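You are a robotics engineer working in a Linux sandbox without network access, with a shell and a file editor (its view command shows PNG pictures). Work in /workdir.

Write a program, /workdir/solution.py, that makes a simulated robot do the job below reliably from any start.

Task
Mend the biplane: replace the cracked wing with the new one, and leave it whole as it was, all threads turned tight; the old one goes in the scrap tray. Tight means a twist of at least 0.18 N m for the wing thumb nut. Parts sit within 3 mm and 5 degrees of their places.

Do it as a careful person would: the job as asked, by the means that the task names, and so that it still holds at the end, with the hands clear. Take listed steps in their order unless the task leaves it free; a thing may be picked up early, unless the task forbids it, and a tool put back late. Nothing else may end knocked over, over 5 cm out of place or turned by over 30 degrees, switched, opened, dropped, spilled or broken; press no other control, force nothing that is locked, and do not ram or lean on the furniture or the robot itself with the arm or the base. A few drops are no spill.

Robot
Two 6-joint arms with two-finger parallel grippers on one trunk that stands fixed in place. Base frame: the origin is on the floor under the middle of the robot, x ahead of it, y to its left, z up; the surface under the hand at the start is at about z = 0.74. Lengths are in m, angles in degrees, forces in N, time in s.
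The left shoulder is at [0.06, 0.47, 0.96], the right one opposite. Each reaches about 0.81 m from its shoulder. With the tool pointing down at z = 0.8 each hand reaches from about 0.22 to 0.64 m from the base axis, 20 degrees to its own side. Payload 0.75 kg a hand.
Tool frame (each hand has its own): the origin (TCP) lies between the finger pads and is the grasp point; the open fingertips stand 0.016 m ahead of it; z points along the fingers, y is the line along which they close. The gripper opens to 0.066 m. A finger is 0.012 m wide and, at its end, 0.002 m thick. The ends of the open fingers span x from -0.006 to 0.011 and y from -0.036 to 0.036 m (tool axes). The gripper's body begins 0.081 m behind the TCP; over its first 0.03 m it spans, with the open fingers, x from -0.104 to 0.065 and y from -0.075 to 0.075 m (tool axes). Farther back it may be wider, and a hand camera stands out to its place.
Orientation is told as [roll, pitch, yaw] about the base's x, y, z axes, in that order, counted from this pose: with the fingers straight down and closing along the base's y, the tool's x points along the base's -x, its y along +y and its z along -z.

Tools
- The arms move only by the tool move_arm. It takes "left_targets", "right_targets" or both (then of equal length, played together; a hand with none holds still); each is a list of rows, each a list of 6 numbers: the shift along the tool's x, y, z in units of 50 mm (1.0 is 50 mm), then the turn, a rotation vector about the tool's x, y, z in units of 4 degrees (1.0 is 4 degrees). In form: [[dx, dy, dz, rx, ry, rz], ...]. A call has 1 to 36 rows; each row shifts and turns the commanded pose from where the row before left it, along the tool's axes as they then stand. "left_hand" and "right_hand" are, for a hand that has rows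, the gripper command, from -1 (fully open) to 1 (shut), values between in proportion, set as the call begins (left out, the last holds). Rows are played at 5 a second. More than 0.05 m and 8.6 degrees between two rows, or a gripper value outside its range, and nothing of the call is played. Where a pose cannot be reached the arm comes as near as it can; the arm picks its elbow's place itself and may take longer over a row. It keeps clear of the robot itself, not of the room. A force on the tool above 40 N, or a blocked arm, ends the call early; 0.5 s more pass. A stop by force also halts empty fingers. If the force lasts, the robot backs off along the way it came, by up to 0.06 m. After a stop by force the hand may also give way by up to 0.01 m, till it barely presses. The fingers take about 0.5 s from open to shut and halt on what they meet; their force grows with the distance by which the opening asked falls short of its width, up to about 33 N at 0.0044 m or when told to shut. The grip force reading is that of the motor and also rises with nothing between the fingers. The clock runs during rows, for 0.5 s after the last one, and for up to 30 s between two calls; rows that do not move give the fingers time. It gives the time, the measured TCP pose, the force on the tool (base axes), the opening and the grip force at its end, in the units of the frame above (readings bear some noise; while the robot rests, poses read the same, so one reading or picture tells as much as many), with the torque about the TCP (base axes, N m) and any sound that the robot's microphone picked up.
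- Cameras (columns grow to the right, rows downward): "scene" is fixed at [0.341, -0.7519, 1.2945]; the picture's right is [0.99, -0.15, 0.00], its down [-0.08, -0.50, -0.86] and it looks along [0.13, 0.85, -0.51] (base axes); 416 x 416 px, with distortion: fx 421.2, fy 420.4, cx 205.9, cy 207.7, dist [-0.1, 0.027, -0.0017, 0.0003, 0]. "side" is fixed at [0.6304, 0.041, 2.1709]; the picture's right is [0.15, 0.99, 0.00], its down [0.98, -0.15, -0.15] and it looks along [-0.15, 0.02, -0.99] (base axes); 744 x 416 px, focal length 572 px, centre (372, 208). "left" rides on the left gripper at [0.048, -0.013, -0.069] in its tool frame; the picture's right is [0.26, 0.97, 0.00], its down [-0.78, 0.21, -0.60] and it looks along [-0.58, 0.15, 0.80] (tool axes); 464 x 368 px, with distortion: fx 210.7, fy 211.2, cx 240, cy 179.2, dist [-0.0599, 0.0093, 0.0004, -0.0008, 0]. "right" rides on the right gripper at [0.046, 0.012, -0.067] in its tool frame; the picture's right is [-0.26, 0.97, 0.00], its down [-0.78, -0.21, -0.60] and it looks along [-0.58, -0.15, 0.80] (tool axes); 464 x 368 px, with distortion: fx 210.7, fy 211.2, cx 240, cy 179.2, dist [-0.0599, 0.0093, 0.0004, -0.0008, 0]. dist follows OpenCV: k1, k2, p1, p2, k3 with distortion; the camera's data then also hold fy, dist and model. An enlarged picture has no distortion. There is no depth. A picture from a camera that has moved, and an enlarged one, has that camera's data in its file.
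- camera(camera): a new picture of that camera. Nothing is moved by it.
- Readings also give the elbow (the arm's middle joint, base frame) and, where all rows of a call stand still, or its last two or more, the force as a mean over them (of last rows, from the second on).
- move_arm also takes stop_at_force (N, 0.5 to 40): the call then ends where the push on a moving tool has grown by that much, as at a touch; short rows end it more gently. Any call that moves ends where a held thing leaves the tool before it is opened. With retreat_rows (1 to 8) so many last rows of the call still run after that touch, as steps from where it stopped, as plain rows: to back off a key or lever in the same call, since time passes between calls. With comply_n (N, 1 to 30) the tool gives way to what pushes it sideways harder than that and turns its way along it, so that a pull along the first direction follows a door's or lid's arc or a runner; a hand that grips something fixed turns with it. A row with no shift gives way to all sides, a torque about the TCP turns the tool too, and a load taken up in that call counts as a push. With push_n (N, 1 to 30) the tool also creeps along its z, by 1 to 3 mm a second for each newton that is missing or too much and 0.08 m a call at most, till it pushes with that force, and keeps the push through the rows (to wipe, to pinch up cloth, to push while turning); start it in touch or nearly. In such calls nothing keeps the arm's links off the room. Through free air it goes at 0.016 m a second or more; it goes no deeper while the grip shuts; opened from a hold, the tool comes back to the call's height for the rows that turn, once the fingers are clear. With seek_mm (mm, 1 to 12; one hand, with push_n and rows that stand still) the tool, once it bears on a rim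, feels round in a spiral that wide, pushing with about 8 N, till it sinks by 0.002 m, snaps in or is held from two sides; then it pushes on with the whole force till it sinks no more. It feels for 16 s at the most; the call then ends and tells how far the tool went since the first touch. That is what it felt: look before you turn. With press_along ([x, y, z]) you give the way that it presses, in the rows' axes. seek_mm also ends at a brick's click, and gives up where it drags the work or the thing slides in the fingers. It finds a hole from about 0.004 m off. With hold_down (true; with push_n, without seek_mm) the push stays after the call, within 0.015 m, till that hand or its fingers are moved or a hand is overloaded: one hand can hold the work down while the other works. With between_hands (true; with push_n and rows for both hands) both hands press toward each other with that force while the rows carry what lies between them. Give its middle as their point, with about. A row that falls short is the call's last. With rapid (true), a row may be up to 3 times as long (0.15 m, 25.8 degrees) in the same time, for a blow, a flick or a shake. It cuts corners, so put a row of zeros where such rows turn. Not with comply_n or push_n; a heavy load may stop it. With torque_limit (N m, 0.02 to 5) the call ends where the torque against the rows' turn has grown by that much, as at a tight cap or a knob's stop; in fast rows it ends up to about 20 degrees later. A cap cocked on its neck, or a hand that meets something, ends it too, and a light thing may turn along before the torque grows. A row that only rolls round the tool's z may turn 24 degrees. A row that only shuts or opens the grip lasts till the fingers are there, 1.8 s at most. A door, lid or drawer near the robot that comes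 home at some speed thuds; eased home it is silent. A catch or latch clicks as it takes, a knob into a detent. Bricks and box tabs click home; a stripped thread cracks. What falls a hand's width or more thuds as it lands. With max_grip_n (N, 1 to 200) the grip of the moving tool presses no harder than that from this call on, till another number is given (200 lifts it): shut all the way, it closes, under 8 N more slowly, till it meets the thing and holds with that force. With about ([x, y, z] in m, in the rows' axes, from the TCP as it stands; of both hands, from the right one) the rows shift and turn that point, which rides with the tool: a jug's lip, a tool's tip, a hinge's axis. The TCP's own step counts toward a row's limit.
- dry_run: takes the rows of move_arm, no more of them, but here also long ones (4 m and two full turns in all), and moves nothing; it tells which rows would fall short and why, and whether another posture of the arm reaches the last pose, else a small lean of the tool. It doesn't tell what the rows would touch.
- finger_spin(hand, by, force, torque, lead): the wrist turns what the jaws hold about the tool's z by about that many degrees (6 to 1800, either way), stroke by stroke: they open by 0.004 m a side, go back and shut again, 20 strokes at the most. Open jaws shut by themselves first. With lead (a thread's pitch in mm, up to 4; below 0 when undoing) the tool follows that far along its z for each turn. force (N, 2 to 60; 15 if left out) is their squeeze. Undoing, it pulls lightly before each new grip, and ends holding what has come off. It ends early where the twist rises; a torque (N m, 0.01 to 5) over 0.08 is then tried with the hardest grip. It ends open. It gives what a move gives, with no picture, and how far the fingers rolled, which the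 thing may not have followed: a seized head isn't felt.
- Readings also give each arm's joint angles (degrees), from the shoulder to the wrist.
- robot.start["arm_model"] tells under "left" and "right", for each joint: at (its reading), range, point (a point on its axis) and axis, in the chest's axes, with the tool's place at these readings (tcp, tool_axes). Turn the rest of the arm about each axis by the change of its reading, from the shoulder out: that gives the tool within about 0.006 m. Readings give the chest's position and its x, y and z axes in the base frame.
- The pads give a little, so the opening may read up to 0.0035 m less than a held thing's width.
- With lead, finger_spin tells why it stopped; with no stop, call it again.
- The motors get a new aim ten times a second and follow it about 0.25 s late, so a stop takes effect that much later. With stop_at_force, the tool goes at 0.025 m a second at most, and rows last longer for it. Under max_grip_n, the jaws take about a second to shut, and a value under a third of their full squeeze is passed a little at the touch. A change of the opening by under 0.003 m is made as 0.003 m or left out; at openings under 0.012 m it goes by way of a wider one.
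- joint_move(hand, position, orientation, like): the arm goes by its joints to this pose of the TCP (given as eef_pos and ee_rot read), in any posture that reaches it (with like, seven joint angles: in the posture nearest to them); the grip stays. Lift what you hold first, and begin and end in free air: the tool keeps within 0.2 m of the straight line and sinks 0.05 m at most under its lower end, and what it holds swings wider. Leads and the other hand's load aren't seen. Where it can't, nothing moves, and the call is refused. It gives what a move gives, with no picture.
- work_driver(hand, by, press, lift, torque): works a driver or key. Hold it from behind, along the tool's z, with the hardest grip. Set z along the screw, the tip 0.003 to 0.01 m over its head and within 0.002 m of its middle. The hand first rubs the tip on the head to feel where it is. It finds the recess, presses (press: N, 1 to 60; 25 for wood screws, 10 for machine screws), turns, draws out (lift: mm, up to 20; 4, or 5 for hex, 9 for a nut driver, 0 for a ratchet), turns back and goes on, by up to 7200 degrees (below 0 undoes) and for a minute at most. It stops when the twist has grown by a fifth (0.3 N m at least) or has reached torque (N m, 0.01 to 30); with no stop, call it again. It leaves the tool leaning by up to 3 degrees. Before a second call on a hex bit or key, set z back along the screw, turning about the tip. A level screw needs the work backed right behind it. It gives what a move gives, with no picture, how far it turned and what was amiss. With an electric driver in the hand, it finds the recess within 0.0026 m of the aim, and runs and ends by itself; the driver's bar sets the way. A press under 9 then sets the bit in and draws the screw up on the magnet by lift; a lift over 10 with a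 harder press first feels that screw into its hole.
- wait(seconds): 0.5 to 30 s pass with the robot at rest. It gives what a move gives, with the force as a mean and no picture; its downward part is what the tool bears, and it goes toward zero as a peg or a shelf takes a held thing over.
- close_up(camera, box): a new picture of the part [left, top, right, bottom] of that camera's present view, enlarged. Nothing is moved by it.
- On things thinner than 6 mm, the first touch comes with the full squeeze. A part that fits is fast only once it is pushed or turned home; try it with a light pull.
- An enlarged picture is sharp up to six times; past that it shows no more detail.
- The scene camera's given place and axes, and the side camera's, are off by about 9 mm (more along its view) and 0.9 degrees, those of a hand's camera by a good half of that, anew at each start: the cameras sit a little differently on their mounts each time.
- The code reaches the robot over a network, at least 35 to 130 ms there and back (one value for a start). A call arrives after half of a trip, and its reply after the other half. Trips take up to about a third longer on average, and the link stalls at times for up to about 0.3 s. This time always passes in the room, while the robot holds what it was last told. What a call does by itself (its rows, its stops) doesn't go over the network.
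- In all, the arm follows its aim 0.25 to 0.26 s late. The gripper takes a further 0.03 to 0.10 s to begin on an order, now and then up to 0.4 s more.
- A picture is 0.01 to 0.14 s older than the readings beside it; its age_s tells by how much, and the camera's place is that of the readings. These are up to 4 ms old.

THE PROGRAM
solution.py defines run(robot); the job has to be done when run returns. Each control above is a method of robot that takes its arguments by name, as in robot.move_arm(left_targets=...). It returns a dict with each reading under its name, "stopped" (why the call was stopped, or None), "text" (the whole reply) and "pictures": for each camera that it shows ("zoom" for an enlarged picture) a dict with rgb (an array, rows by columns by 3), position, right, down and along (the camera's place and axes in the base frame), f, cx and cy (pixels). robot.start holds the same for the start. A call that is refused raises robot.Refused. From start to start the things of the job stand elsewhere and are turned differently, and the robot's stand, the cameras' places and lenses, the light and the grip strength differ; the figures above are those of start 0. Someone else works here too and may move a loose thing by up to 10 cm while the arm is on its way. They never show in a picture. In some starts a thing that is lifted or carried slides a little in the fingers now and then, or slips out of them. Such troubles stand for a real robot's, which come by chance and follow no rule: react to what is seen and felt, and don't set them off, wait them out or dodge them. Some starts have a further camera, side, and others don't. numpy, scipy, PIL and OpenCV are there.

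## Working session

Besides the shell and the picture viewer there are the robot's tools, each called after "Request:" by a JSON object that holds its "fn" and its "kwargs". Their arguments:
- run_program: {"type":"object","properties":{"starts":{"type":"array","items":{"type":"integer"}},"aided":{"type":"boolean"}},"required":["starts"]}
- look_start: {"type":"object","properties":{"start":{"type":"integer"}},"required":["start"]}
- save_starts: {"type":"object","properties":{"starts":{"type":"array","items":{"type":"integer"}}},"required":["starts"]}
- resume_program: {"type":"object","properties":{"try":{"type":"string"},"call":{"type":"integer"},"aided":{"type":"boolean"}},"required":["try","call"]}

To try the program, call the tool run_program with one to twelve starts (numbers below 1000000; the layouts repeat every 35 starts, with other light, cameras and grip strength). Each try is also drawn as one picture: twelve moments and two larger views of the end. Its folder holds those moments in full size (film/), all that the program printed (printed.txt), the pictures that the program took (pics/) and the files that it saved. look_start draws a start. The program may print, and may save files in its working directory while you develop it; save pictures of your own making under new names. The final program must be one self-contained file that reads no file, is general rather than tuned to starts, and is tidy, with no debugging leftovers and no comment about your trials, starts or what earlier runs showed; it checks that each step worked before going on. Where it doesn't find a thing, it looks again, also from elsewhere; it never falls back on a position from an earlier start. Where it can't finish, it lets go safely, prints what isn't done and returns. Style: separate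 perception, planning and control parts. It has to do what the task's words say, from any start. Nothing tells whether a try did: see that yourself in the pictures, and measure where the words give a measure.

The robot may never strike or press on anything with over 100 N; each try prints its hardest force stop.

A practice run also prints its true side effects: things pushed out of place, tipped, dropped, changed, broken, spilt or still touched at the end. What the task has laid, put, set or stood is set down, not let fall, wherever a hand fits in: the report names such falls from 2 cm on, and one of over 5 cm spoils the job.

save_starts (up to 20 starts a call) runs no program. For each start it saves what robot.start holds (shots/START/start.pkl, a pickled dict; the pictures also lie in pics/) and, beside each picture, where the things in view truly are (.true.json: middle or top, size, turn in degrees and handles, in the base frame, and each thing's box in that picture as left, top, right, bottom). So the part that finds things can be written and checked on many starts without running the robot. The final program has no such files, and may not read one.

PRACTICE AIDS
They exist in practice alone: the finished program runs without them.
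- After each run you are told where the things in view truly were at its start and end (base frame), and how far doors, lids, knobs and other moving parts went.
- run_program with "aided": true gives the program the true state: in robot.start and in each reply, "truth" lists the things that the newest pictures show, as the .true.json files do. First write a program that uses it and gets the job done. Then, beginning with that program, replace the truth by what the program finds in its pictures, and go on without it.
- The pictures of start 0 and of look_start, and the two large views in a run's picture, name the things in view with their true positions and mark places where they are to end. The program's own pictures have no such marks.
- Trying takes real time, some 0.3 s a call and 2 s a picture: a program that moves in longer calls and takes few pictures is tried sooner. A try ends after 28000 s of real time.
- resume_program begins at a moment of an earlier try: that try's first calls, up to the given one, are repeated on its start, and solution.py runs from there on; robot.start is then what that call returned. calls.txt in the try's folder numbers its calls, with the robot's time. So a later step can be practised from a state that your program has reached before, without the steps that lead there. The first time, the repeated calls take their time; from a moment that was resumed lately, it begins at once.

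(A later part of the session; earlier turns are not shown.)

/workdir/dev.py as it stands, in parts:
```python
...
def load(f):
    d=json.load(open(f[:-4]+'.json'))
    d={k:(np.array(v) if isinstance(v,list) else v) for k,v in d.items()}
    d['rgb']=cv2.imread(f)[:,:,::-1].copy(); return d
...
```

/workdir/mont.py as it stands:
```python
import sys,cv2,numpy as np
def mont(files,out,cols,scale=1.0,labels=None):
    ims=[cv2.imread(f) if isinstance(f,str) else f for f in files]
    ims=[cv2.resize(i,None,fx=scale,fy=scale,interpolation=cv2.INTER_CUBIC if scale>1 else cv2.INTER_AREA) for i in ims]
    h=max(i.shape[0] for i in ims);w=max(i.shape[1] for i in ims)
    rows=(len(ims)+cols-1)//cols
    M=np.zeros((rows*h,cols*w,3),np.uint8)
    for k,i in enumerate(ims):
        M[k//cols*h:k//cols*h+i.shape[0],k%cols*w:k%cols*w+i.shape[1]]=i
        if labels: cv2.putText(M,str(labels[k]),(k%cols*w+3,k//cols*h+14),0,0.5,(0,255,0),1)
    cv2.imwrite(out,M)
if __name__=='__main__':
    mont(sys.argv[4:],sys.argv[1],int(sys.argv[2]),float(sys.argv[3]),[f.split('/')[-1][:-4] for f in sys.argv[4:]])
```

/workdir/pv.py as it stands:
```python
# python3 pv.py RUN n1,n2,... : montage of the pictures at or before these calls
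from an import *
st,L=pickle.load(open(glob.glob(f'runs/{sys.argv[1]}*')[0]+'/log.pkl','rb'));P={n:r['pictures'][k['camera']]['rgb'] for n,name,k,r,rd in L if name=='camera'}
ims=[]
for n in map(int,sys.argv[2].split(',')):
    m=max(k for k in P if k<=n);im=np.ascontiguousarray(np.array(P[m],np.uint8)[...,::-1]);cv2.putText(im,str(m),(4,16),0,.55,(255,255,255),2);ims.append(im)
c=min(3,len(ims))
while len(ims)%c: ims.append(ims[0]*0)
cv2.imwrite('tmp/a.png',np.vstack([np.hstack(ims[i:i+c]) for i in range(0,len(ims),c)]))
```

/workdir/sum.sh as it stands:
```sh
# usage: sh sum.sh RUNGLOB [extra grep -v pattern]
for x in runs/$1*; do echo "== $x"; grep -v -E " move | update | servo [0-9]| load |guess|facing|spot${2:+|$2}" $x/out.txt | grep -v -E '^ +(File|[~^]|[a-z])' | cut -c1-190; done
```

```bash
cd /workdir; sh sum.sh 034_start59 'stroke|no sight' | grep -B3 -A1 "PROBE blocked" | cut -c1-170;  sh sum.sh 034_start64 'stroke|no sight|lined' | sed -n '/===== 6/,/===== 7/p' | cut -c1-170; awk '$1>=48 && $1<=76' runs/034_start62/out.txt | grep -v update | cut -c1-150
```

```text
263 PROBE hover cabin off [-0.9  0.2] z [0.861, 0.897] yaw 0.0 tilt 0 plane [0.385, 0.011, 0.799] 173.0 0
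265 dip cabin -0.1 off [-1.41  0.86] pivot 0.6 [-4.4, 6.0, 5.2]
267 dip cabin -0.1 off [-1.86  1.32] pivot 0.6 [-1.2, 1.8, 7.5]
268 PROBE blocked cabin off [-2.1  1.1] z [0.857, 0.894] yaw 0.0 tilt 0 plane [0.385, 0.011, 0.799] 173.0 0
272 lined up 1 [-0.1   0.38  0.08] [0.31 0.09 0.03]
273 PROBE hover cabin off [-0.9  0.2] z [0.862, 0.898] yaw 0.0 tilt 0 plane [0.385, 0.011, 0.799] 173.0 0
275 dip cabin -0.3 off [-1.37  1.21] pivot 0.8 [-5.0, 5.7, 6.0]
277 dip cabin -0.2 off [-1.54  1.26] pivot 0.6 [-8.3, 10.1, 4.1]
278 PROBE blocked cabin off [-2.1  1.1] z [0.857, 0.894] yaw 0.0 tilt 1 plane [0.385, 0.011, 0.799] 173.0 0
284 lined up 1 [-0.28 -0.58  0.09] [ 0.48  0.11 -0.02]
--
287 dip cabin 0.2 off [ 0.64 -0.35] pivot 0.7 [-5.1, 6.1, 2.0]
289 dip cabin 1.8 off [ 0.44 -0.51] pivot 0.6 [-6.8, 6.6, -0.1]
291 dip cabin 1.9 off [ 0.44 -0.55] pivot 0.7 [-8.4, 9.7, 0.7]
292 PROBE blocked cabin off [ 0.2 -0.6] z [0.854, 0.89] yaw 0.0 tilt 1 plane [0.385, 0.011, 0.799] 173.0 0
297 lined up 1 [-0.54 -0.21  0.12] [ 0.31  0.64 -0.16]
--
300 dip cabin 0.4 off [-0.55 -0.63] pivot 0.5 [-3.7, 4.2, 2.0]
302 dip cabin 2.6 off [ 0.29 -0.72] pivot 0.6 [-9.2, 10.3, -0.4]
304 dip cabin 2.5 off [ 0.42 -0.84] pivot 0.6 [-3.7, 3.8, 1.1]
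305 PROBE blocked cabin off [ 1.3 -1.5] z [0.854, 0.891] yaw 0.0 tilt 1 plane [0.386, 0.011, 0.799] 173.0 0
320 lined up 1 [ 0.11 -0.23  0.1 ] [0.59 0.44 0.22]
206 ===== 6 put on the new wing t 361.8
232 PROBE hover new wing off [0.9 0.8] z [0.862, 0.868] yaw 1.0 tilt 1 plane [0.461, 0.072, 0.799] -144.0 0
234 dip new wing 1.2 off [ 0.09 -0.01] pivot 0.3 [-5.6, 6.2, 0.6]
236 dip new wing 2.2 off [0.36 0.28] pivot 0.4 [-1.9, 3.8, 1.0]
238 dip new wing 3.1 off [0.42 0.02] pivot 0.4 [-8.8, 9.6, -0.1]
240 seat new wing 16.6 [-3.9, 4.7, 12.7]
242 seat new wing 10.7 [0.6, 1.1, 11.5]
243 PROBE caught new wing off [ 0.3 -0.8] z [0.807, 0.885] yaw 4.0 tilt 21 plane [0.463, 0.07, 0.799] -145.0 0
246 PROBE unseated new wing off [0.1 0.6] z [0.81, 0.836] yaw 9.0 tilt 6 plane [0.463, 0.07, 0.799] -145.0 0
246 SETBACK the new wing may not sit on its seat [437.93  95.73 804.  ]
250 enter new wing [439.93  94.37 825.85] 6.0 askew True on stud True
250 FOUND new wing [439.93  94.37 825.85] 44 6 truth [[0.444, 0.097, 0.823], -136.0, 6, [0.81, 0.836]]
252 enter new wing [439.69  93.58 826.77] 5.2 askew True on stud True
254 enter new wing [440.26  93.87 825.94] 5.2 askew True on stud True
271 PROBE hover new wing off [0.1 0.6] z [0.862, 0.869] yaw 0.0 tilt 0 plane [0.463, 0.07, 0.799] -145.0 0
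273 dip new wing 4.3 off [ 0.33 -0.42] pivot 0.5 [-1.5, 2.1, 2.9]
275 seat new wing 0.5 [2.5, -2.0, 1.0]
278 rise of new wing 189 0.1657424587953038
279 PROBE released new wing off [-1.3  0.3] z [0.798, 0.804] yaw 0.0 tilt 0 plane [0.462, 0.07, 0.799] -145.0 0
279 ===== 7 put on the cabin t 456.7
48 no sight thumb nut 11 0.14
48 ===== 2 take off the thumb nut t 110.7
48 spot upper wing [484. 256. 788.] 60 0.035
48 spot cabin [404. 392. 776.] -105 0.033
49 move left [403.38  40.64 930.  ] [-1.36  1.27 -2.75  0.49  0.35  0.02] [8.0, -9.9, 1.5]
50 move left [401.53  43.15 930.  ] [-2.03 -0.2  -4.42  0.25  0.11 -0.08] [-3.7, 5.5, -3.3]
52 move left [401.87  43.16 892.  ] [-1.64 -0.01 -7.58  0.46  0.3   0.07] [-7.3, 9.6, -1.7]
54 move left [402.1   43.07 867.  ] [-0.6   1.36 -2.51  0.16  0.08  0.09] [-0.1, -0.8, -0.5]
56 move left [402.1   43.07 867.  ] [-0.31  1.27 -1.31  0.3   0.11  0.09] [5.6, -6.1, 0.3]
60 servo FAILED 6 1 [-2.6   0.68 -9.02] [ 0.22  0.17 -0.01]
62 SETBACK the fingers did not close on the thumb nut [0. 0. 0.]
63 move left [402.5   40.91 930.  ] [ 0.25 -0.77  2.23 -0.    0.   -0.  ] [9.9, -11.9, 1.6]
63 spot upper wing [492. 256. 788.] 60 0.035
63 spot cabin [412. 384. 776.] -105 0.033
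64 move left [402.1   43.07 930.  ] [-0.55  0.49 -1.67  0.13  0.22 -0.02] [4.9, -6.1, 1.1]
66 move left [402.13  43.07 892.  ] [ 0.49 -0.84 -1.89  0.    0.12  0.05] [-4.9, 6.5, -2.5]
68 move left [402.2   42.95 867.  ] [ 0.7   0.21 -1.37 -0.07 -0.14 -0.03] [-5.3, 5.8, -1.7]
74 servo FAILED 6 0 [0.98 1.25 1.63] [-0.13 -0.22  0.07]
```

```bash
cd /workdir; grep -n -E "SETBACK|FOUND" runs/027_start49/out.txt | head -5 | cut -c1-200; python3 pv.py 034_start62 166,168,170; cp tmp/a.png tmp/b.png; cat an.py
```

```text
122:112 SETBACK the thumb nut slipped out of the fingers [385.96 252.93 923.52]
154:119 FOUND thumb nut [553.93 316.15 861.75] -57 12 truth [[0.384, 0.237, 0.86], -70.0, 90, [0.844, 0.876]]
159:121 SETBACK the thumb nut is not where it was last seen [553.93 316.15 861.75]
383:177 SETBACK the thumb nut is nowhere to be seen [0. 0. 0.]
554:232 FOUND thumb nut [ 715.56 -222.12  759.89] -45 3 truth [[0.384, 0.237, 0.86], -70.0, 90, [0.844, 0.876]]
import pickle,sys,glob,os,numpy as np
src=''.join(open(f).read() for f in sorted(glob.glob('src/[a-y]_*.py')))
exec(compile(src,'all','exec'))
np.set_printoptions(precision=3, suppress=True, linewidth=200)
from mont import mont
S6=np.array([1000,1000,1000,57.3,57.3,57.3])
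def bgr(v): return v.rgb[...,::-1].astype(np.uint8).copy()
def draw(v,items,k=2,crop=None):
    im=cv2.resize(bgr(v),None,fx=k,fy=k,interpolation=cv2.INTER_CUBIC)
    for shape,placed,screens in items:
        if screens is not None: v.screens=screens
        E=shape.edges(inverse(placed)[:3,3]);P=apply(placed,E[:,:3]);sh=v.shows(P);px,nm,fo=find_edges(v,E,placed,2,.7);U=v.project(P)
        ok=fo&(abs(((U-px)*nm).sum(1))<.8)
        for u,s,o in zip(U,sh,ok): cv2.circle(im,(int((u[0]+.5)*k),int((u[1]+.5)*k)),1,(255,0,255) if not s else (0,255,0) if o else (0,0,255),-1)
    return im if crop is None else im[crop[1]*k:crop[3]*k,crop[0]*k:crop[2]*k]
def trace(*a):
    if VERBOSE[0]: print(*a)
VERBOSE=[True]
def extra(r): return ''
class FR: pass
def loadrun(d):
    st,L=pickle.load(open(glob.glob(f'runs/{d}')[0]+'/log.pkl','rb')); r=FR(); r.start=st
    T={}
    for x in [st]+[l[3] for l in L]:
        for t in x.get('truth') or []:
            if 'centre' in t: T.setdefault(t['name'],t)
    return Link(r),L,T
def tpose(t): return flat(t['centre'][0], t['centre'][1], t['foot_top_z'][1], t['yaw'])
def pics(L): return [(n,k['camera'],View(r['pictures'][k['camera']]),rd) for n,name,k,r,rd in L if name=='camera']
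def snap(h,v,rd):
    h.link.readings=rd;h.link.picture=lambda c:v;return Snapshot(h)
import io
class Load(pickle.Unpickler):
    def persistent_load(self,n): return self.robot if n=='robot' else None if n=='none' else globals()[n]
def loadck(d,k):
    st,L=pickle.load(open(glob.glob(f'runs/{d}')[0]+'/log.pkl','rb'));r=FR();r.start=st
    f=open(glob.glob(f'runs/{d}')[0]+f'/ck_{k}.pkl','rb');pickle.load(f);l=Load(f);l.robot=r;job,T=l.load()
    return job,{x[0]:x for x in L},T
def shot_at(job,L,n):
    _,name,k,r,rd=L[n];h=job.hands[SIDES.index(k['camera'])];return snap(h,View(r['pictures'][k['camera']]),rd)
def probe(*a): pass
```

View /workdir/tmp/b.png

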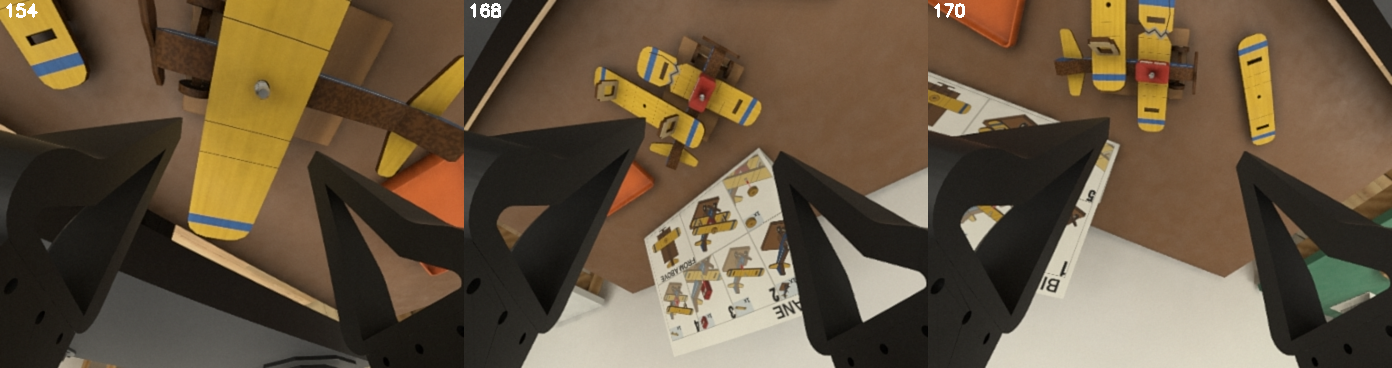

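```bash
cd /workdir; python3 - <<'EOF'
from an import *
st,L=pickle.load(open('runs/027_start49/log.pkl','rb'))
P=[(n,r['pictures'][k['camera']]['rgb']) for n,name,k,r,rd in L if name=='camera' and 112<n<120]
ims=[cv2.resize(np.array(p,np.uint8)[0:190,120:360,::-1],None,fx=2,fy=2,interpolation=cv2.INTER_CUBIC) for n,p in P][:3]
print([n for n,p in P]);cv2.imwrite('tmp/a.png',np.hstack(ims))
EOF
```

```text
[117, 119]
```

View /workdir/tmp/a.png

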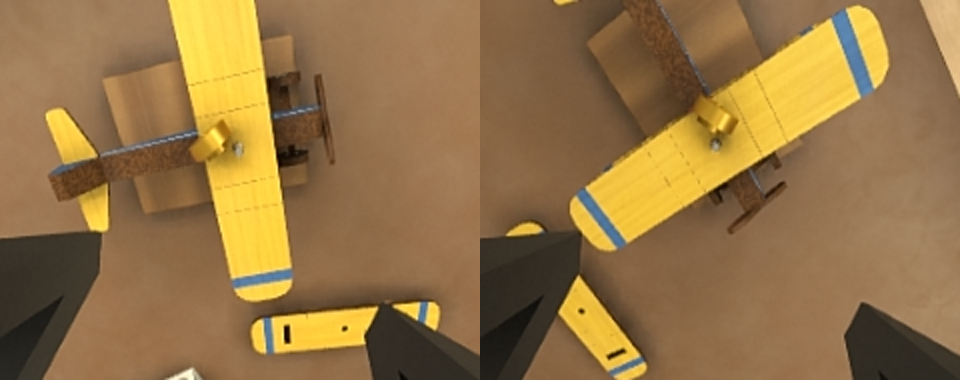

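```bash
cd /workdir; ls; wc -l src/*.py; cat build.sh; cat e_run.py
```

```text
an.py
blob.py
blob.txt
build.sh
dev.py
dr.py
e.py
e_run.py
ed.py
kin.py
last.sh
lg.py
lint.py
mont.py
old
pics
pv.py
runs
shots
solution.py
src
st.py
start0
sum.sh
t1.py
t10.py
t11.py
t12.py
t13.py
t14.py
t15.py
t16.py
t17.py
t18.py
t19.py
t2.py
t20.py
t21.py
t22.py
t23.py
t24.py
t25.py
t26.py
t27.py
t28.py
t29.py
t3.py
t30.py
t31.py
t32.py
t33.py
t34.py
t35.py
t36.py
t4.py
t5.py
t6.py
t7.py
t8.py
t9.py
tmp
tr.py
vis0.py
xlib.py
    92 src/a_geometry.py
   257 src/b_kit.py
   154 src/c_vision.py
    91 src/d_map.py
   104 src/e_chart.py
   192 src/f_eyes.py
    67 src/g_arm.py
   295 src/h_hand.py
   120 src/i_plan.py
    91 src/j_scout.py
   206 src/k_work.py
   171 src/l_nut.py
    42 src/m_scrap.py
   186 src/n_job.py
    58 src/z_dev.py
  2126 total
cat src/[a-z]_*.py blob.txt e.py > solution.py
def experiment(job):
    job.run()
```

```bash
cd /workdir; cat src/a_geometry.py src/b_kit.py src/c_vision.py
```

```text
import cv2
import numpy as np
from scipy.ndimage import map_coordinates
from scipy.spatial import ConvexHull
from scipy.spatial.transform import Rotation

# =============================================================================
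# Geometry helpers. Poses are 4x4 matrices, lengths metres, yaws degrees.
# =============================================================================

MM = 0.001
TOOL_DOWN = np.diag([-1.0, 1.0, -1.0])


def pose(rotation=None, position=(0.0, 0.0, 0.0)):
    matrix = np.eye(4)
    matrix[:3, 3] = position
    if rotation is not None:
        matrix[:3, :3] = rotation
    return matrix


def shift(x=0.0, y=0.0, z=0.0):
    return pose(None, (x, y, z))


def turn(axis, degrees):
    return pose(Rotation.from_euler(axis, degrees, degrees=True).as_matrix())


def flat(x, y, z, yaw):
    """A level pose."""
    return shift(x, y, z) @ turn("z", yaw)


def down(x, y, z, yaw, lean=0.0):
    """A pose of the tool that points down, leaning about the line along which the fingers close."""
    return flat(x, y, z, yaw) @ turn("y", lean) @ pose(TOOL_DOWN)


def inverse(matrix):
    rotation = matrix[:3, :3].T
    return pose(rotation, -rotation @ matrix[:3, 3])


def apply(matrix, points):
    return np.asarray(points, float) @ matrix[:3, :3].T + matrix[:3, 3]


def from_vector(vector):
    """The pose of a shift and a rotation vector."""
    return pose(cv2.Rodrigues(np.array(vector[3:], float))[0], vector[:3])


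def to_vector(matrix):
    return np.r_[matrix[:3, 3], Rotation.from_matrix(matrix[:3, :3]).as_rotvec()]


def difference(goal, now):
    """Shift and rotation vector from one pose to another, in base axes."""
    return np.r_[goal[:3, 3] - now[:3, 3], Rotation.from_matrix(goal[:3, :3] @ now[:3, :3].T).as_rotvec()]


def orthonormal(matrix):
    u, _, v = np.linalg.svd(matrix)
    return u @ v


def yaw_of(matrix):
    return bearing(matrix[:2, 0])


def tilt_of(matrix):
    return float(np.degrees(np.arccos(np.clip(abs(matrix[2, 2]), 0.0, 1.0))))


def at_height(matrix, z):
    return shift(z=z - matrix[2, 3]) @ matrix


def bearing(vector):
    return float(np.degrees(np.arctan2(vector[1], vector[0])))


def wrap(degrees, period=360.0):
    return (degrees + period / 2) % period - period / 2


def norm(vector):
    return float(np.linalg.norm(vector))


# =============================================================================
# The kit: shapes of the things, in millimetres. A part's origin is the middle
# of the hole in its top face, with x along the wings' span and y to the tail.
# =============================================================================

TABLE = 0.74

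# Weights of red, green and blue under which an edge shows best.
YELLOW, RED, BLUE = (0.4, 0.4, -0.8), (0.7, -0.9, 0.2), (-0.6, 0.0, 0.6)
SILVER, ORANGE, GREY = (-0.3, 0.0, 1.0), (1.0, -0.5, -0.5), (0.45, 0.35, 0.2)


def segment(a, b, side, colour, step=2.0, trim=0.8):
    """Samples of a straight edge: point, tangent, the side on which the colour is stronger, the colour."""
    a, b = np.array(a, float), np.array(b, float)
    length = norm(b - a)
    tangent = (b - a) / length
    count = max(1, round((length - 2 * trim) / step))
    along = trim + (np.arange(count) + 0.5) / count * (length - 2 * trim)
    side = np.array(side, float) - tangent * (tangent @ side)
    return [np.r_[(a + tangent * d) * MM, tangent, side / norm(side), colour] for d in along]


def arc(radius, z, degrees, outward, colour):
    """Samples of a level circle about the origin."""
    return [np.r_[radius * c * MM, radius * s * MM, z * MM, -s, c, 0, outward * c, outward * s, 0, colour]
            for c, s in zip(np.cos(np.radians(degrees)), np.sin(np.radians(degrees)))]


def hole_edges(radius, colour, z=0.0):
    return arc(radius, z, np.arange(0, 360, 20), 1, colour)


def rounded(half_x, half_y, radius):
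    """The corners of a rounded rectangle, counter-clockwise."""
    corners = []
    for quarter, (a, b) in enumerate(((1, 1), (-1, 1), (-1, -1), (1, -1))):
        for angle in np.radians(90 * quarter + np.array([0, 30, 60, 90])):
            corners.append((a * (half_x - radius) + radius * np.cos(angle), b * (half_y - radius) + radius * np.sin(angle)))
    return np.array(corners)


def block(x, y, z):
    """The corners, in metres, of a box with these three ranges."""
    return np.array([(a, b, c) for a in x for b in y for c in z]) * MM


def outline_edges(outline, colour, step, z=0.0):
    """Samples of each side of a level, counter-clockwise polygon."""
    return [segment((*a, z), (*b, z), (a[1] - b[1], b[0] - a[0], 0), colour, step, 0.4)
            for a, b in zip(outline, np.roll(outline, -1, 0))]


def prism(outline, height):
    return np.array([(x, y, z) for x, y in outline for z in (0, -height)]) * MM


class Shape:
    """What a thing looks like: a level patch of its paint, the convex solids that it fills, and its edges."""

    def __init__(self, paint, patch, solids, samples=(), symmetry=180.0, patch_height=0.0):
        self.paint, self.patch, self.patch_height = paint, patch * MM, patch_height * MM
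        self.solids, self.samples, self.symmetry = solids, np.array(samples), symmetry

    def edges(self, eye):
        """The edges that show from this point."""
        return self.samples

    def fine_yaws(self):
        """The turns to try round a good guess; a near-round thing may have any."""
        return np.arange(-15, 15, 3) if self.symmetry < 90 else (0, -1.5, 1.5, -3, 3)


class Wing(Shape):
    """A board with rounded tips, a stripe near each, and fine rib lines that show from close by."""

    RIBS_SHOW_WITHIN = 0.14

    def __init__(self, half_span, strutted, cracked_at=np.inf):
        edges, ribs = hole_edges(3.3, YELLOW), []
        for a in (1, -1):
            for b in (1, -1):
                edges += segment((0, b * 23, 0), (a * (half_span - 22), b * 23, 0), (0, -b, 0), YELLOW, step=3)
                middle = np.array([a * (half_span - 15), b * 8, 0])
                tip = [middle + 15 * np.array([a * np.cos(t), b * np.sin(t), 0]) for t in np.radians([0, 30, 60])]
                for p, q in zip(tip, tip[1:]):
                    edges += segment(p, q, middle - p, YELLOW)
                for x in (a * 22 + b * 0.55, a * 40 + b * 0.55):
                    ribs += segment((x, -21, 0), (x, 21, 0), (b, 0, 0), YELLOW, step=5)
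                if not strutted:
                    edges += segment((a * (62 + b * 3.4), -12.4, 0), (a * (62 + b * 3.4), 12.4, 0), (a * b, 0, 0), YELLOW)
                    edges += segment((a * 58.6, b * 12.4, 0), (a * 65.4, b * 12.4, 0), (0, b, 0), YELLOW)
            edges += segment((a * half_span, -8, 0), (a * half_span, 8, 0), (-a, 0, 0), YELLOW)
            for inset, side in ((22.35, -a), (13.5, a)):
                x = a * (half_span - inset)
                edges += segment((x, -20.5, 0), (x, 20.5, 0), (side, 0, 0), YELLOW)
        solids = [block((-half_span, half_span), (-23, 23), (-6, 0))]
        solids += [block((x - 3, x + 3), (-12, 12), (-48, -6)) for x in (-62, 62) if strutted]
        edges, self.ribs = (np.array([sample for sample in samples if sample[0] < cracked_at * MM]) for samples in (edges, ribs))
        super().__init__("yellow", rounded(half_span, 23, 15), solids, edges, 360.0 if np.isfinite(cracked_at) else 180.0)

    def edges(self, eye):
        return np.vstack([self.samples, self.ribs[np.linalg.norm(self.ribs[:, :3] - eye, axis=1) < self.RIBS_SHOW_WITHIN]])


def nut_shape():
    angles = np.radians(np.arange(0, 360, 30))
    knob = 14.05 * np.c_[np.cos(angles), np.sin(angles)]
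    edges = sum(outline_edges(knob, YELLOW, 1.6), hole_edges(3.15, YELLOW))
    return Shape("yellow", knob, [prism(knob, 9)], edges, symmetry=30.0)


class Tray(Shape):
    """A shallow tray with walls that lean outward, known by its silhouette."""

    def __init__(self):
        rim = rounded(135.5, 60.5, 12)
        super().__init__("orange", rim, [])
        self.tops, self.feet = outline_edges(rim, ORANGE, 6, -1), outline_edges(rounded(132, 57, 9), ORANGE, 6, -20)

    def edges(self, eye):
        edges = []
        for top, foot in zip(self.tops, self.feet):
            outward = np.cross(top[0][3:6], top[0][:3] - foot[0][:3])
            edges += foot if (eye - top[0][:3]) @ outward > 0 else top
        return np.array(edges)


class Cabin(Shape):
    """A block with a rounded top edge, known by its silhouette."""

    FILLET = 1.7 * MM

    def __init__(self):
        outline = rounded(12.1, 22.65, 4.1)
        super().__init__("red", outline, [prism(outline, 36)], hole_edges(3.0, RED, z=-1.6))
        self.tops, self.feet = (outline_edges(outline, RED, 1.5, z) for z in (0, -36))
        self.corners = [segment((*p, 0), (*p, -36), (*-p, 0), RED, 3, 3) for p in outline]

    def edges(self, eye):
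        facing = [(eye - side[0][:3]) @ side[0][6:9] < 0 for side in self.tops]
        tops, others = [], list(self.samples)
        for k, faces_eye in enumerate(facing):
            tops += [] if faces_eye else self.tops[k]
            others += (self.feet[k] if faces_eye else []) + (self.corners[k] if faces_eye != facing[k - 1] else [])
        tops = np.array(tops)
        outward = np.cross(tops[:, 3:6], eye - tops[:, :3])
        tops[:, :3] += self.FILLET * (tops[:, 6:9] - (0, 0, 1) + outward / np.linalg.norm(outward, axis=1)[:, None])
        return np.vstack([tops, others])


class Fuselage(Shape):
    """The origin is at the foot of the stud, on the floor of the notch that takes the lower wing."""

    def __init__(self):
        tailplane = np.array([(43, 112), (43, 127), (-43, 127), (-43, 112), (-9, 100), (9, 100)])
        solids = [block((-9, 9), (-56, -23.5), (-10, 21.8)), block((-9, 9), (23.5, 98), (-10, 21.8)),
                  block((-9, 9), (105, 132), (10, 50)), block((-3, 3), (-3, 3), (0, 59)),
                  block((-36, 36), (-65, -57), (5, 25)), block((-55, 55), (-51, 100), (-58, -46))]
        super().__init__("yellow", tailplane, solids, symmetry=360.0, patch_height=17.6)
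        self.flanks = {}
        for s in (1, -1):
            x, tops = s * 8.9, ((-50, -26), (26, 92))
            near, far = segment((x, -21, 0), (x, 21, 0), (0, 0, -1), BLUE), []
            for front, back in tops:
                near += segment((x, front, 21.8), (x, back, 21.8), (s, 0, -1), BLUE)
                far += segment((x, front, 21.8), (x, back, 21.8), (s, 0, 0), GREY, step=4)
            for y in (-23.5, 23.5):
                near += segment((x, y, 3), (x, y, 20), (0, y, 0), BLUE, step=1.5)
            tail = segment((s * 24, 127.2, 17.6), (s * 38, 127.2, 17.6), (0, -1, 0), YELLOW, step=1.5)
            tail += segment((s * 16, 102.7, 17.6), (s * 37, 110.5, 17.6), (0, 1, 0), YELLOW)
            tail += segment((s * 43.5, 113, 17.6), (s * 43.5, 121, 17.6), (-s, 0, 0), YELLOW)
            self.flanks[s] = near, far, tail

    def edges(self, eye):
        edges = []
        for s, (near, far, tail) in self.flanks.items():
            edges += tail + (near if s * eye[0] > 20 * MM else far if s * eye[0] < 9 * MM else [])
        toward, fan = bearing(eye), np.linspace(-75, 75, 9)
        edges += arc(3, 49, toward + fan, -1, SILVER) + arc(3, 57.8, toward + 180 + fan, -1, SILVER)
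        for angle in np.radians([toward - 90, toward + 90]):
            rim = 3 * np.array([np.cos(angle), np.sin(angle), 0])
            edges += segment(rim + (0, 0, 49), rim + (0, 0, 57), -rim, SILVER, step=1.0)
        return np.array(edges)


class Fingers:
    """The fingers at an opening, in the tool's frame."""

    LINES = (((8.52, 2.51, 15.0), (13.19, 12.45, -8.0), (1, 0.3, 0.3), 2.0),
             ((8.0, 0.05, 16.06), (-1.0, -0.1, 15.9), (0, -1, 0.3), 1.0),
             ((-2.47, 0.19, 13.0), (-21.63, 5.55, -40.0), (-0.5, -1, 0.3), 3.0))
    CORNERS = ((8.5, 0, 16), (8.5, 2.5, 16), (-2, 0, 16), (-2, 2.5, 16), (20, 26, -40), (20, 60, -50),
               (-30, 7, -62), (-30, 60, -62), (-22, 5, -40))

    def __init__(self, opening):
        self.samples, self.solids = [], []
        gap = np.array([0, opening / MM / 2, 0])
        for mirror in np.array([(1, 1, 1), (1, -1, 1)]):
            self.solids.append((self.CORNERS + gap) * mirror * MM)
            for a, b, side, step in self.LINES:
                self.samples += segment((a + gap) * mirror, (b + gap) * mirror, side * mirror, GREY, step, 0.5)

    def edges(self, eye):
        return np.array(self.samples)


class Thing:
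    """A thing of the job: the height of its origin, the thing that it is mounted on, and its slant if it lies askew."""

    def __init__(self, name, shape, level):
        self.name, self.shape, self.level = name, shape, level
        self.carrier, self.slant = None, None


class Part(Thing):
    """A thing that goes on the stud, with its top at `seat` above the table and a hole `bore` long.

    With its top at `gate` it enters the notch, the slots or the thread.
    It is held across `width`, with the TCP `aside` from its hole and the fingertips `depth` under its top,
    but no lower than the one of its `floors` that it lies on.
    """

    def __init__(self, name, shape, seat, gate, height, bore, width, aside, depth):
        super().__init__(name, shape, TABLE + seat * MM)
        self.seat, self.gate = self.level, TABLE + gate * MM
        self.height, self.bore, self.width, self.aside, self.depth = np.array([height, bore, width, aside, depth]) * MM
        self.floors = [TABLE]


STUD_TIP, NOTCH_FLOOR, PLANE_MIDDLE = TABLE + 0.117, TABLE + 0.058, np.array([0.0, 0.034, 0.0])
REST_TOP, TRAY_RIM, TRAY_FLOOR = TABLE + 0.014, TABLE + 0.022, TABLE + 0.004


class Kit:
    def __init__(self):
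        self.plane = Thing("biplane", Fuselage(), NOTCH_FLOOR)
        self.tray = Thing("scrap tray", Tray(), TRAY_RIM)
        self.old_wing = Part("cracked wing", Wing(100, False, cracked_at=38), 64, 86, 6, 6, 46, 28, 17)
        self.new_wing = Part("new wing", Wing(100, False), 64, 86, 6, 6, 46, 28, 17)
        self.cabin = Part("cabin", Cabin(), 100, 116, 36, 36, 45, 3, 16.5)
        self.upper_wing = Part("upper wing", Wing(112, True), 106, 112, 48, 6, 46, 28, 17)
        self.nut = Part("thumb nut", nut_shape(), 119, 125, 13, 13, 28, 0, 15)
        self.parts = [self.old_wing, self.new_wing, self.cabin, self.upper_wing, self.nut]
        self.wings = [self.old_wing, self.new_wing, self.upper_wing]
        self.things = [self.plane, self.tray] + self.parts
        self.new_wing.level = REST_TOP + self.new_wing.height
        self.old_wing.floors.append(TRAY_FLOOR)
        self.nut.floors.append(self.upper_wing.seat + 1.2 * MM)
        for part in (self.old_wing, self.cabin, self.upper_wing, self.nut):
            part.carrier = self.plane

    def mounted(self):
        """The parts on the plane, from the bottom up."""
        return [part for part in self.parts if part.carrier is self.plane]


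# =============================================================================
# Perception: pictures, and fitting a shape's edges to them
# =============================================================================

PIXEL_NOISE = 0.7
NUDGES = [from_vector(1e-6 * row) for row in np.eye(6)]


class View:
    """One picture with its lens model, and the solids that hide parts of the scene in it."""

    def __init__(self, picture):
        self.rgb = np.asarray(picture["rgb"], np.float32)
        self.height, self.width = self.rgb.shape[:2]
        self.focal = np.array([picture["f"], picture.get("fy", picture["f"])], float)
        self.centre = np.array([picture["cx"], picture["cy"]], float) - 0.5
        self.distortion = np.array(picture.get("dist", np.zeros(5)), float)
        axes = np.array([picture["right"], picture["down"], picture["along"]], float).T
        self.given = pose(orthonormal(axes), picture["position"])
        self.screens = []
        self._blurred = {}

    def project(self, points):
        """Pixels of points given in the camera's frame."""
        depth = np.maximum(points[..., 2], 1e-3)
        x, y = points[..., 0] / depth, points[..., 1] / depth
        k1, k2, p1, p2, k3 = self.distortion
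        r2 = np.minimum(x * x + y * y, 2.5)
        gain = 1 + r2 * (k1 + r2 * (k2 + r2 * k3))
        u = x * gain + 2 * p1 * x * y + p2 * (r2 + 2 * x * x)
        v = y * gain + p1 * (r2 + 2 * y * y) + 2 * p2 * x * y
        return np.stack([u, v], -1) * self.focal + self.centre

    def blurred(self, sigma):
        if sigma not in self._blurred:
            self._blurred[sigma] = cv2.GaussianBlur(self.rgb, (0, 0), sigma)
        return self._blurred[sigma]

    def colours(self, pixels, sigma):
        image, where = self.blurred(sigma), [pixels[..., 1], pixels[..., 0]]
        return np.stack([map_coordinates(image[..., c], where, order=1, mode="nearest") for c in range(3)], -1)

    def indices(self, pixels):
        return (np.clip(np.rint(pixels[..., 1]), 0, self.height - 1).astype(int),
                np.clip(np.rint(pixels[..., 0]), 0, self.width - 1).astype(int))

    def screen_off(self, solids):
        """Take these convex solids, given in the camera's frame, to hide what lies behind them."""
        self.screens = [ConvexHull(corners).equations - (0, 0, 0, 1.2 * MM) for corners in solids]

    def shows(self, points):
        pixels = self.project(points)
        shown = (pixels > 2).all(-1) & (pixels < (self.width - 3, self.height - 3)).all(-1)
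        shown &= (points[..., 2] > 0.01) & (np.linalg.norm(points[..., :2], axis=-1) < 1.6 * points[..., 2])
        short_of_point = 1 - 3 * MM / np.linalg.norm(points, axis=-1)
        for faces in self.screens:
            slope = points @ faces[:, :3].T + 1e-12
            crossing = -faces[:, 3] / slope
            enters = np.where(slope < 0, crossing, 0.0).max(-1)
            leaves = np.where(slope > 0, crossing, 1.0).min(-1)
            shown &= enters >= np.minimum(leaves, short_of_point)
        return shown


def find_edges(view, edges, placed, reach, sigma):
    """Look along each sample's normal for its edge: the pixels, the normals, and which were found."""
    points, rotation = apply(placed, edges[:, :3]), placed[:3, :3]
    pixels = view.project(points)
    tangents = view.project(points + 1e-4 * edges[:, 3:6] @ rotation.T) - pixels
    normals = np.c_[-tangents[:, 1], tangents[:, 0]]
    normals /= np.linalg.norm(normals, axis=1)[:, None] + 1e-12
    sides = view.project(points + 1e-4 * edges[:, 6:9] @ rotation.T) - pixels
    normals *= np.where((sides * normals).sum(1) < 0, -1.0, 1.0)[:, None]
    steps = np.arange(-reach - 1, reach + 1.01, 0.5)
    profile = (view.colours(pixels[:, None] + steps[:, None] * normals[:, None], sigma) * edges[:, None, 9:12]).sum(-1)
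    slope, steps = profile[:, 2:] - profile[:, :-2], steps[1:-1]
    peaks = (slope[:, 1:-1] >= slope[:, :-2]) & (slope[:, 1:-1] >= slope[:, 2:])
    best = 1 + np.argmax(peaks * slope[:, 1:-1] * (1 - 0.3 * (steps[1:-1] / reach) ** 2), 1)
    before, peak, after = (slope[np.arange(len(best)), best + k] for k in (-1, 0, 1))
    offset = steps[best] + 0.25 * np.clip((before - after) / np.minimum(before - 2 * peak + after, -1e-6), -2, 2)
    found = (peak > 3.0 / max(sigma, 1.0)) & (peak >= before) & (peak >= after)
    return pixels + offset[:, None] * normals, normals, found


def shown_edges(view, shape, placed):
    edges = shape.edges(inverse(placed)[:3, 3])
    return edges[view.shows(apply(placed, edges[:, :3]))]


class Fit:
    """A shape's pose in a camera's frame, and how well the picture bears it out along x and along y."""

    def __init__(self, placed, information, edges, matched):
        self.placed, self.information, self.matched = placed, information, int(matched.sum())
        groups = [abs(edges[:, 3 + axis]) < 0.7 for axis in (0, 1)]
        self.share = min(matched[group].sum() / (group.sum() + 3) for group in groups)
        self.good = self.share > 0.55 and self.matched >= 25


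def fit_edges(view, shape, guess, spread, prior=None, reaches=(8, 4, 2.5, 2, 2)):
    """Move a shape, within about `spread` of `prior` in its own axes, till its edges lie on those in the view."""
    prior = guess if prior is None else prior
    stiffness = 1 / np.asarray(spread, float) ** 2
    placed = guess
    for reach in reaches:
        edges = shown_edges(view, shape, placed)
        pixels, normals, found = find_edges(view, edges, placed, reach, 1.5 if reach > 6 else 1.0 if reach > 3 else 0.7)

        def residuals(at):
            return ((view.project(apply(at, edges[:, :3])) - pixels) * normals).sum(1)

        for iteration in range(4):
            error = residuals(placed)
            jacobian = np.stack([(residuals(placed @ nudge) - error) / 1e-6 for nudge in NUDGES], 1)
            scale = max(reach * 0.5 ** (iteration + 1), 0.5)
            weight = found / (1 + (error / scale) ** 2) ** 2 / PIXEL_NOISE ** 2
            information = jacobian.T @ (jacobian * weight[:, None])
            pull = jacobian.T @ (weight * error) + stiffness * to_vector(inverse(prior) @ placed)
            placed = placed @ from_vector(-np.linalg.solve(information + np.diag(stiffness), pull))
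    return Fit(placed, information, edges, found & (abs(residuals(placed)) < 1.0))


def search_edges(view, shape, guess, shifts, yaws=(0.0,), gap=2 * MM):
    """The best of a grid of shifts and yaws of a shape, by the contrast across its edges."""
    edges = shown_edges(view, shape, guess)
    edges = edges[::max(1, len(edges) // 100)]
    size = gap * view.focal[0] / max(norm(guess[:3, 3]), 0.05)
    image = view.blurred(round(max(0.7, 0.4 * size), 1))
    best_score, best = -np.inf, guess
    for yaw in yaws:
        turned = turn("z", yaw)
        points = apply(turned, edges[:, :3])[None] + shifts[:, None]
        across = gap * apply(turned, edges[:, 6:9])
        strong, weak = (image[view.indices(view.project(apply(guess, points + s * across)))] for s in (1, -1))
        scores = np.clip(((strong - weak) * edges[:, 9:12]).sum(-1), -30, 40).sum(1)
        k = int(np.argmax(scores))
        if scores[k] > best_score:
            best_score, best = scores[k], guess @ shift(*shifts[k]) @ turned
    return best


def grid(radius, step, heights=(0.0,)):
    line = np.arange(-round(radius / step), round(radius / step) + 1) * step
    return np.array([(x, y, z) for x in line for y in line for z in heights])


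def find_mount(view, opening, nominal):
    """Where a hand's camera truly sits in its tool's frame, from the outline of the fingers."""
    fingers = Fingers(opening)
    guess = search_edges(view, fingers, inverse(nominal), grid(14 * MM, MM, np.arange(-15, 16, 3) * MM), gap=MM)
    fit = fit_edges(view, fingers, guess, [0.02] * 3 + [0.005] * 3, reaches=(5, 3, 2, 2))
    return inverse(fit.placed)
```

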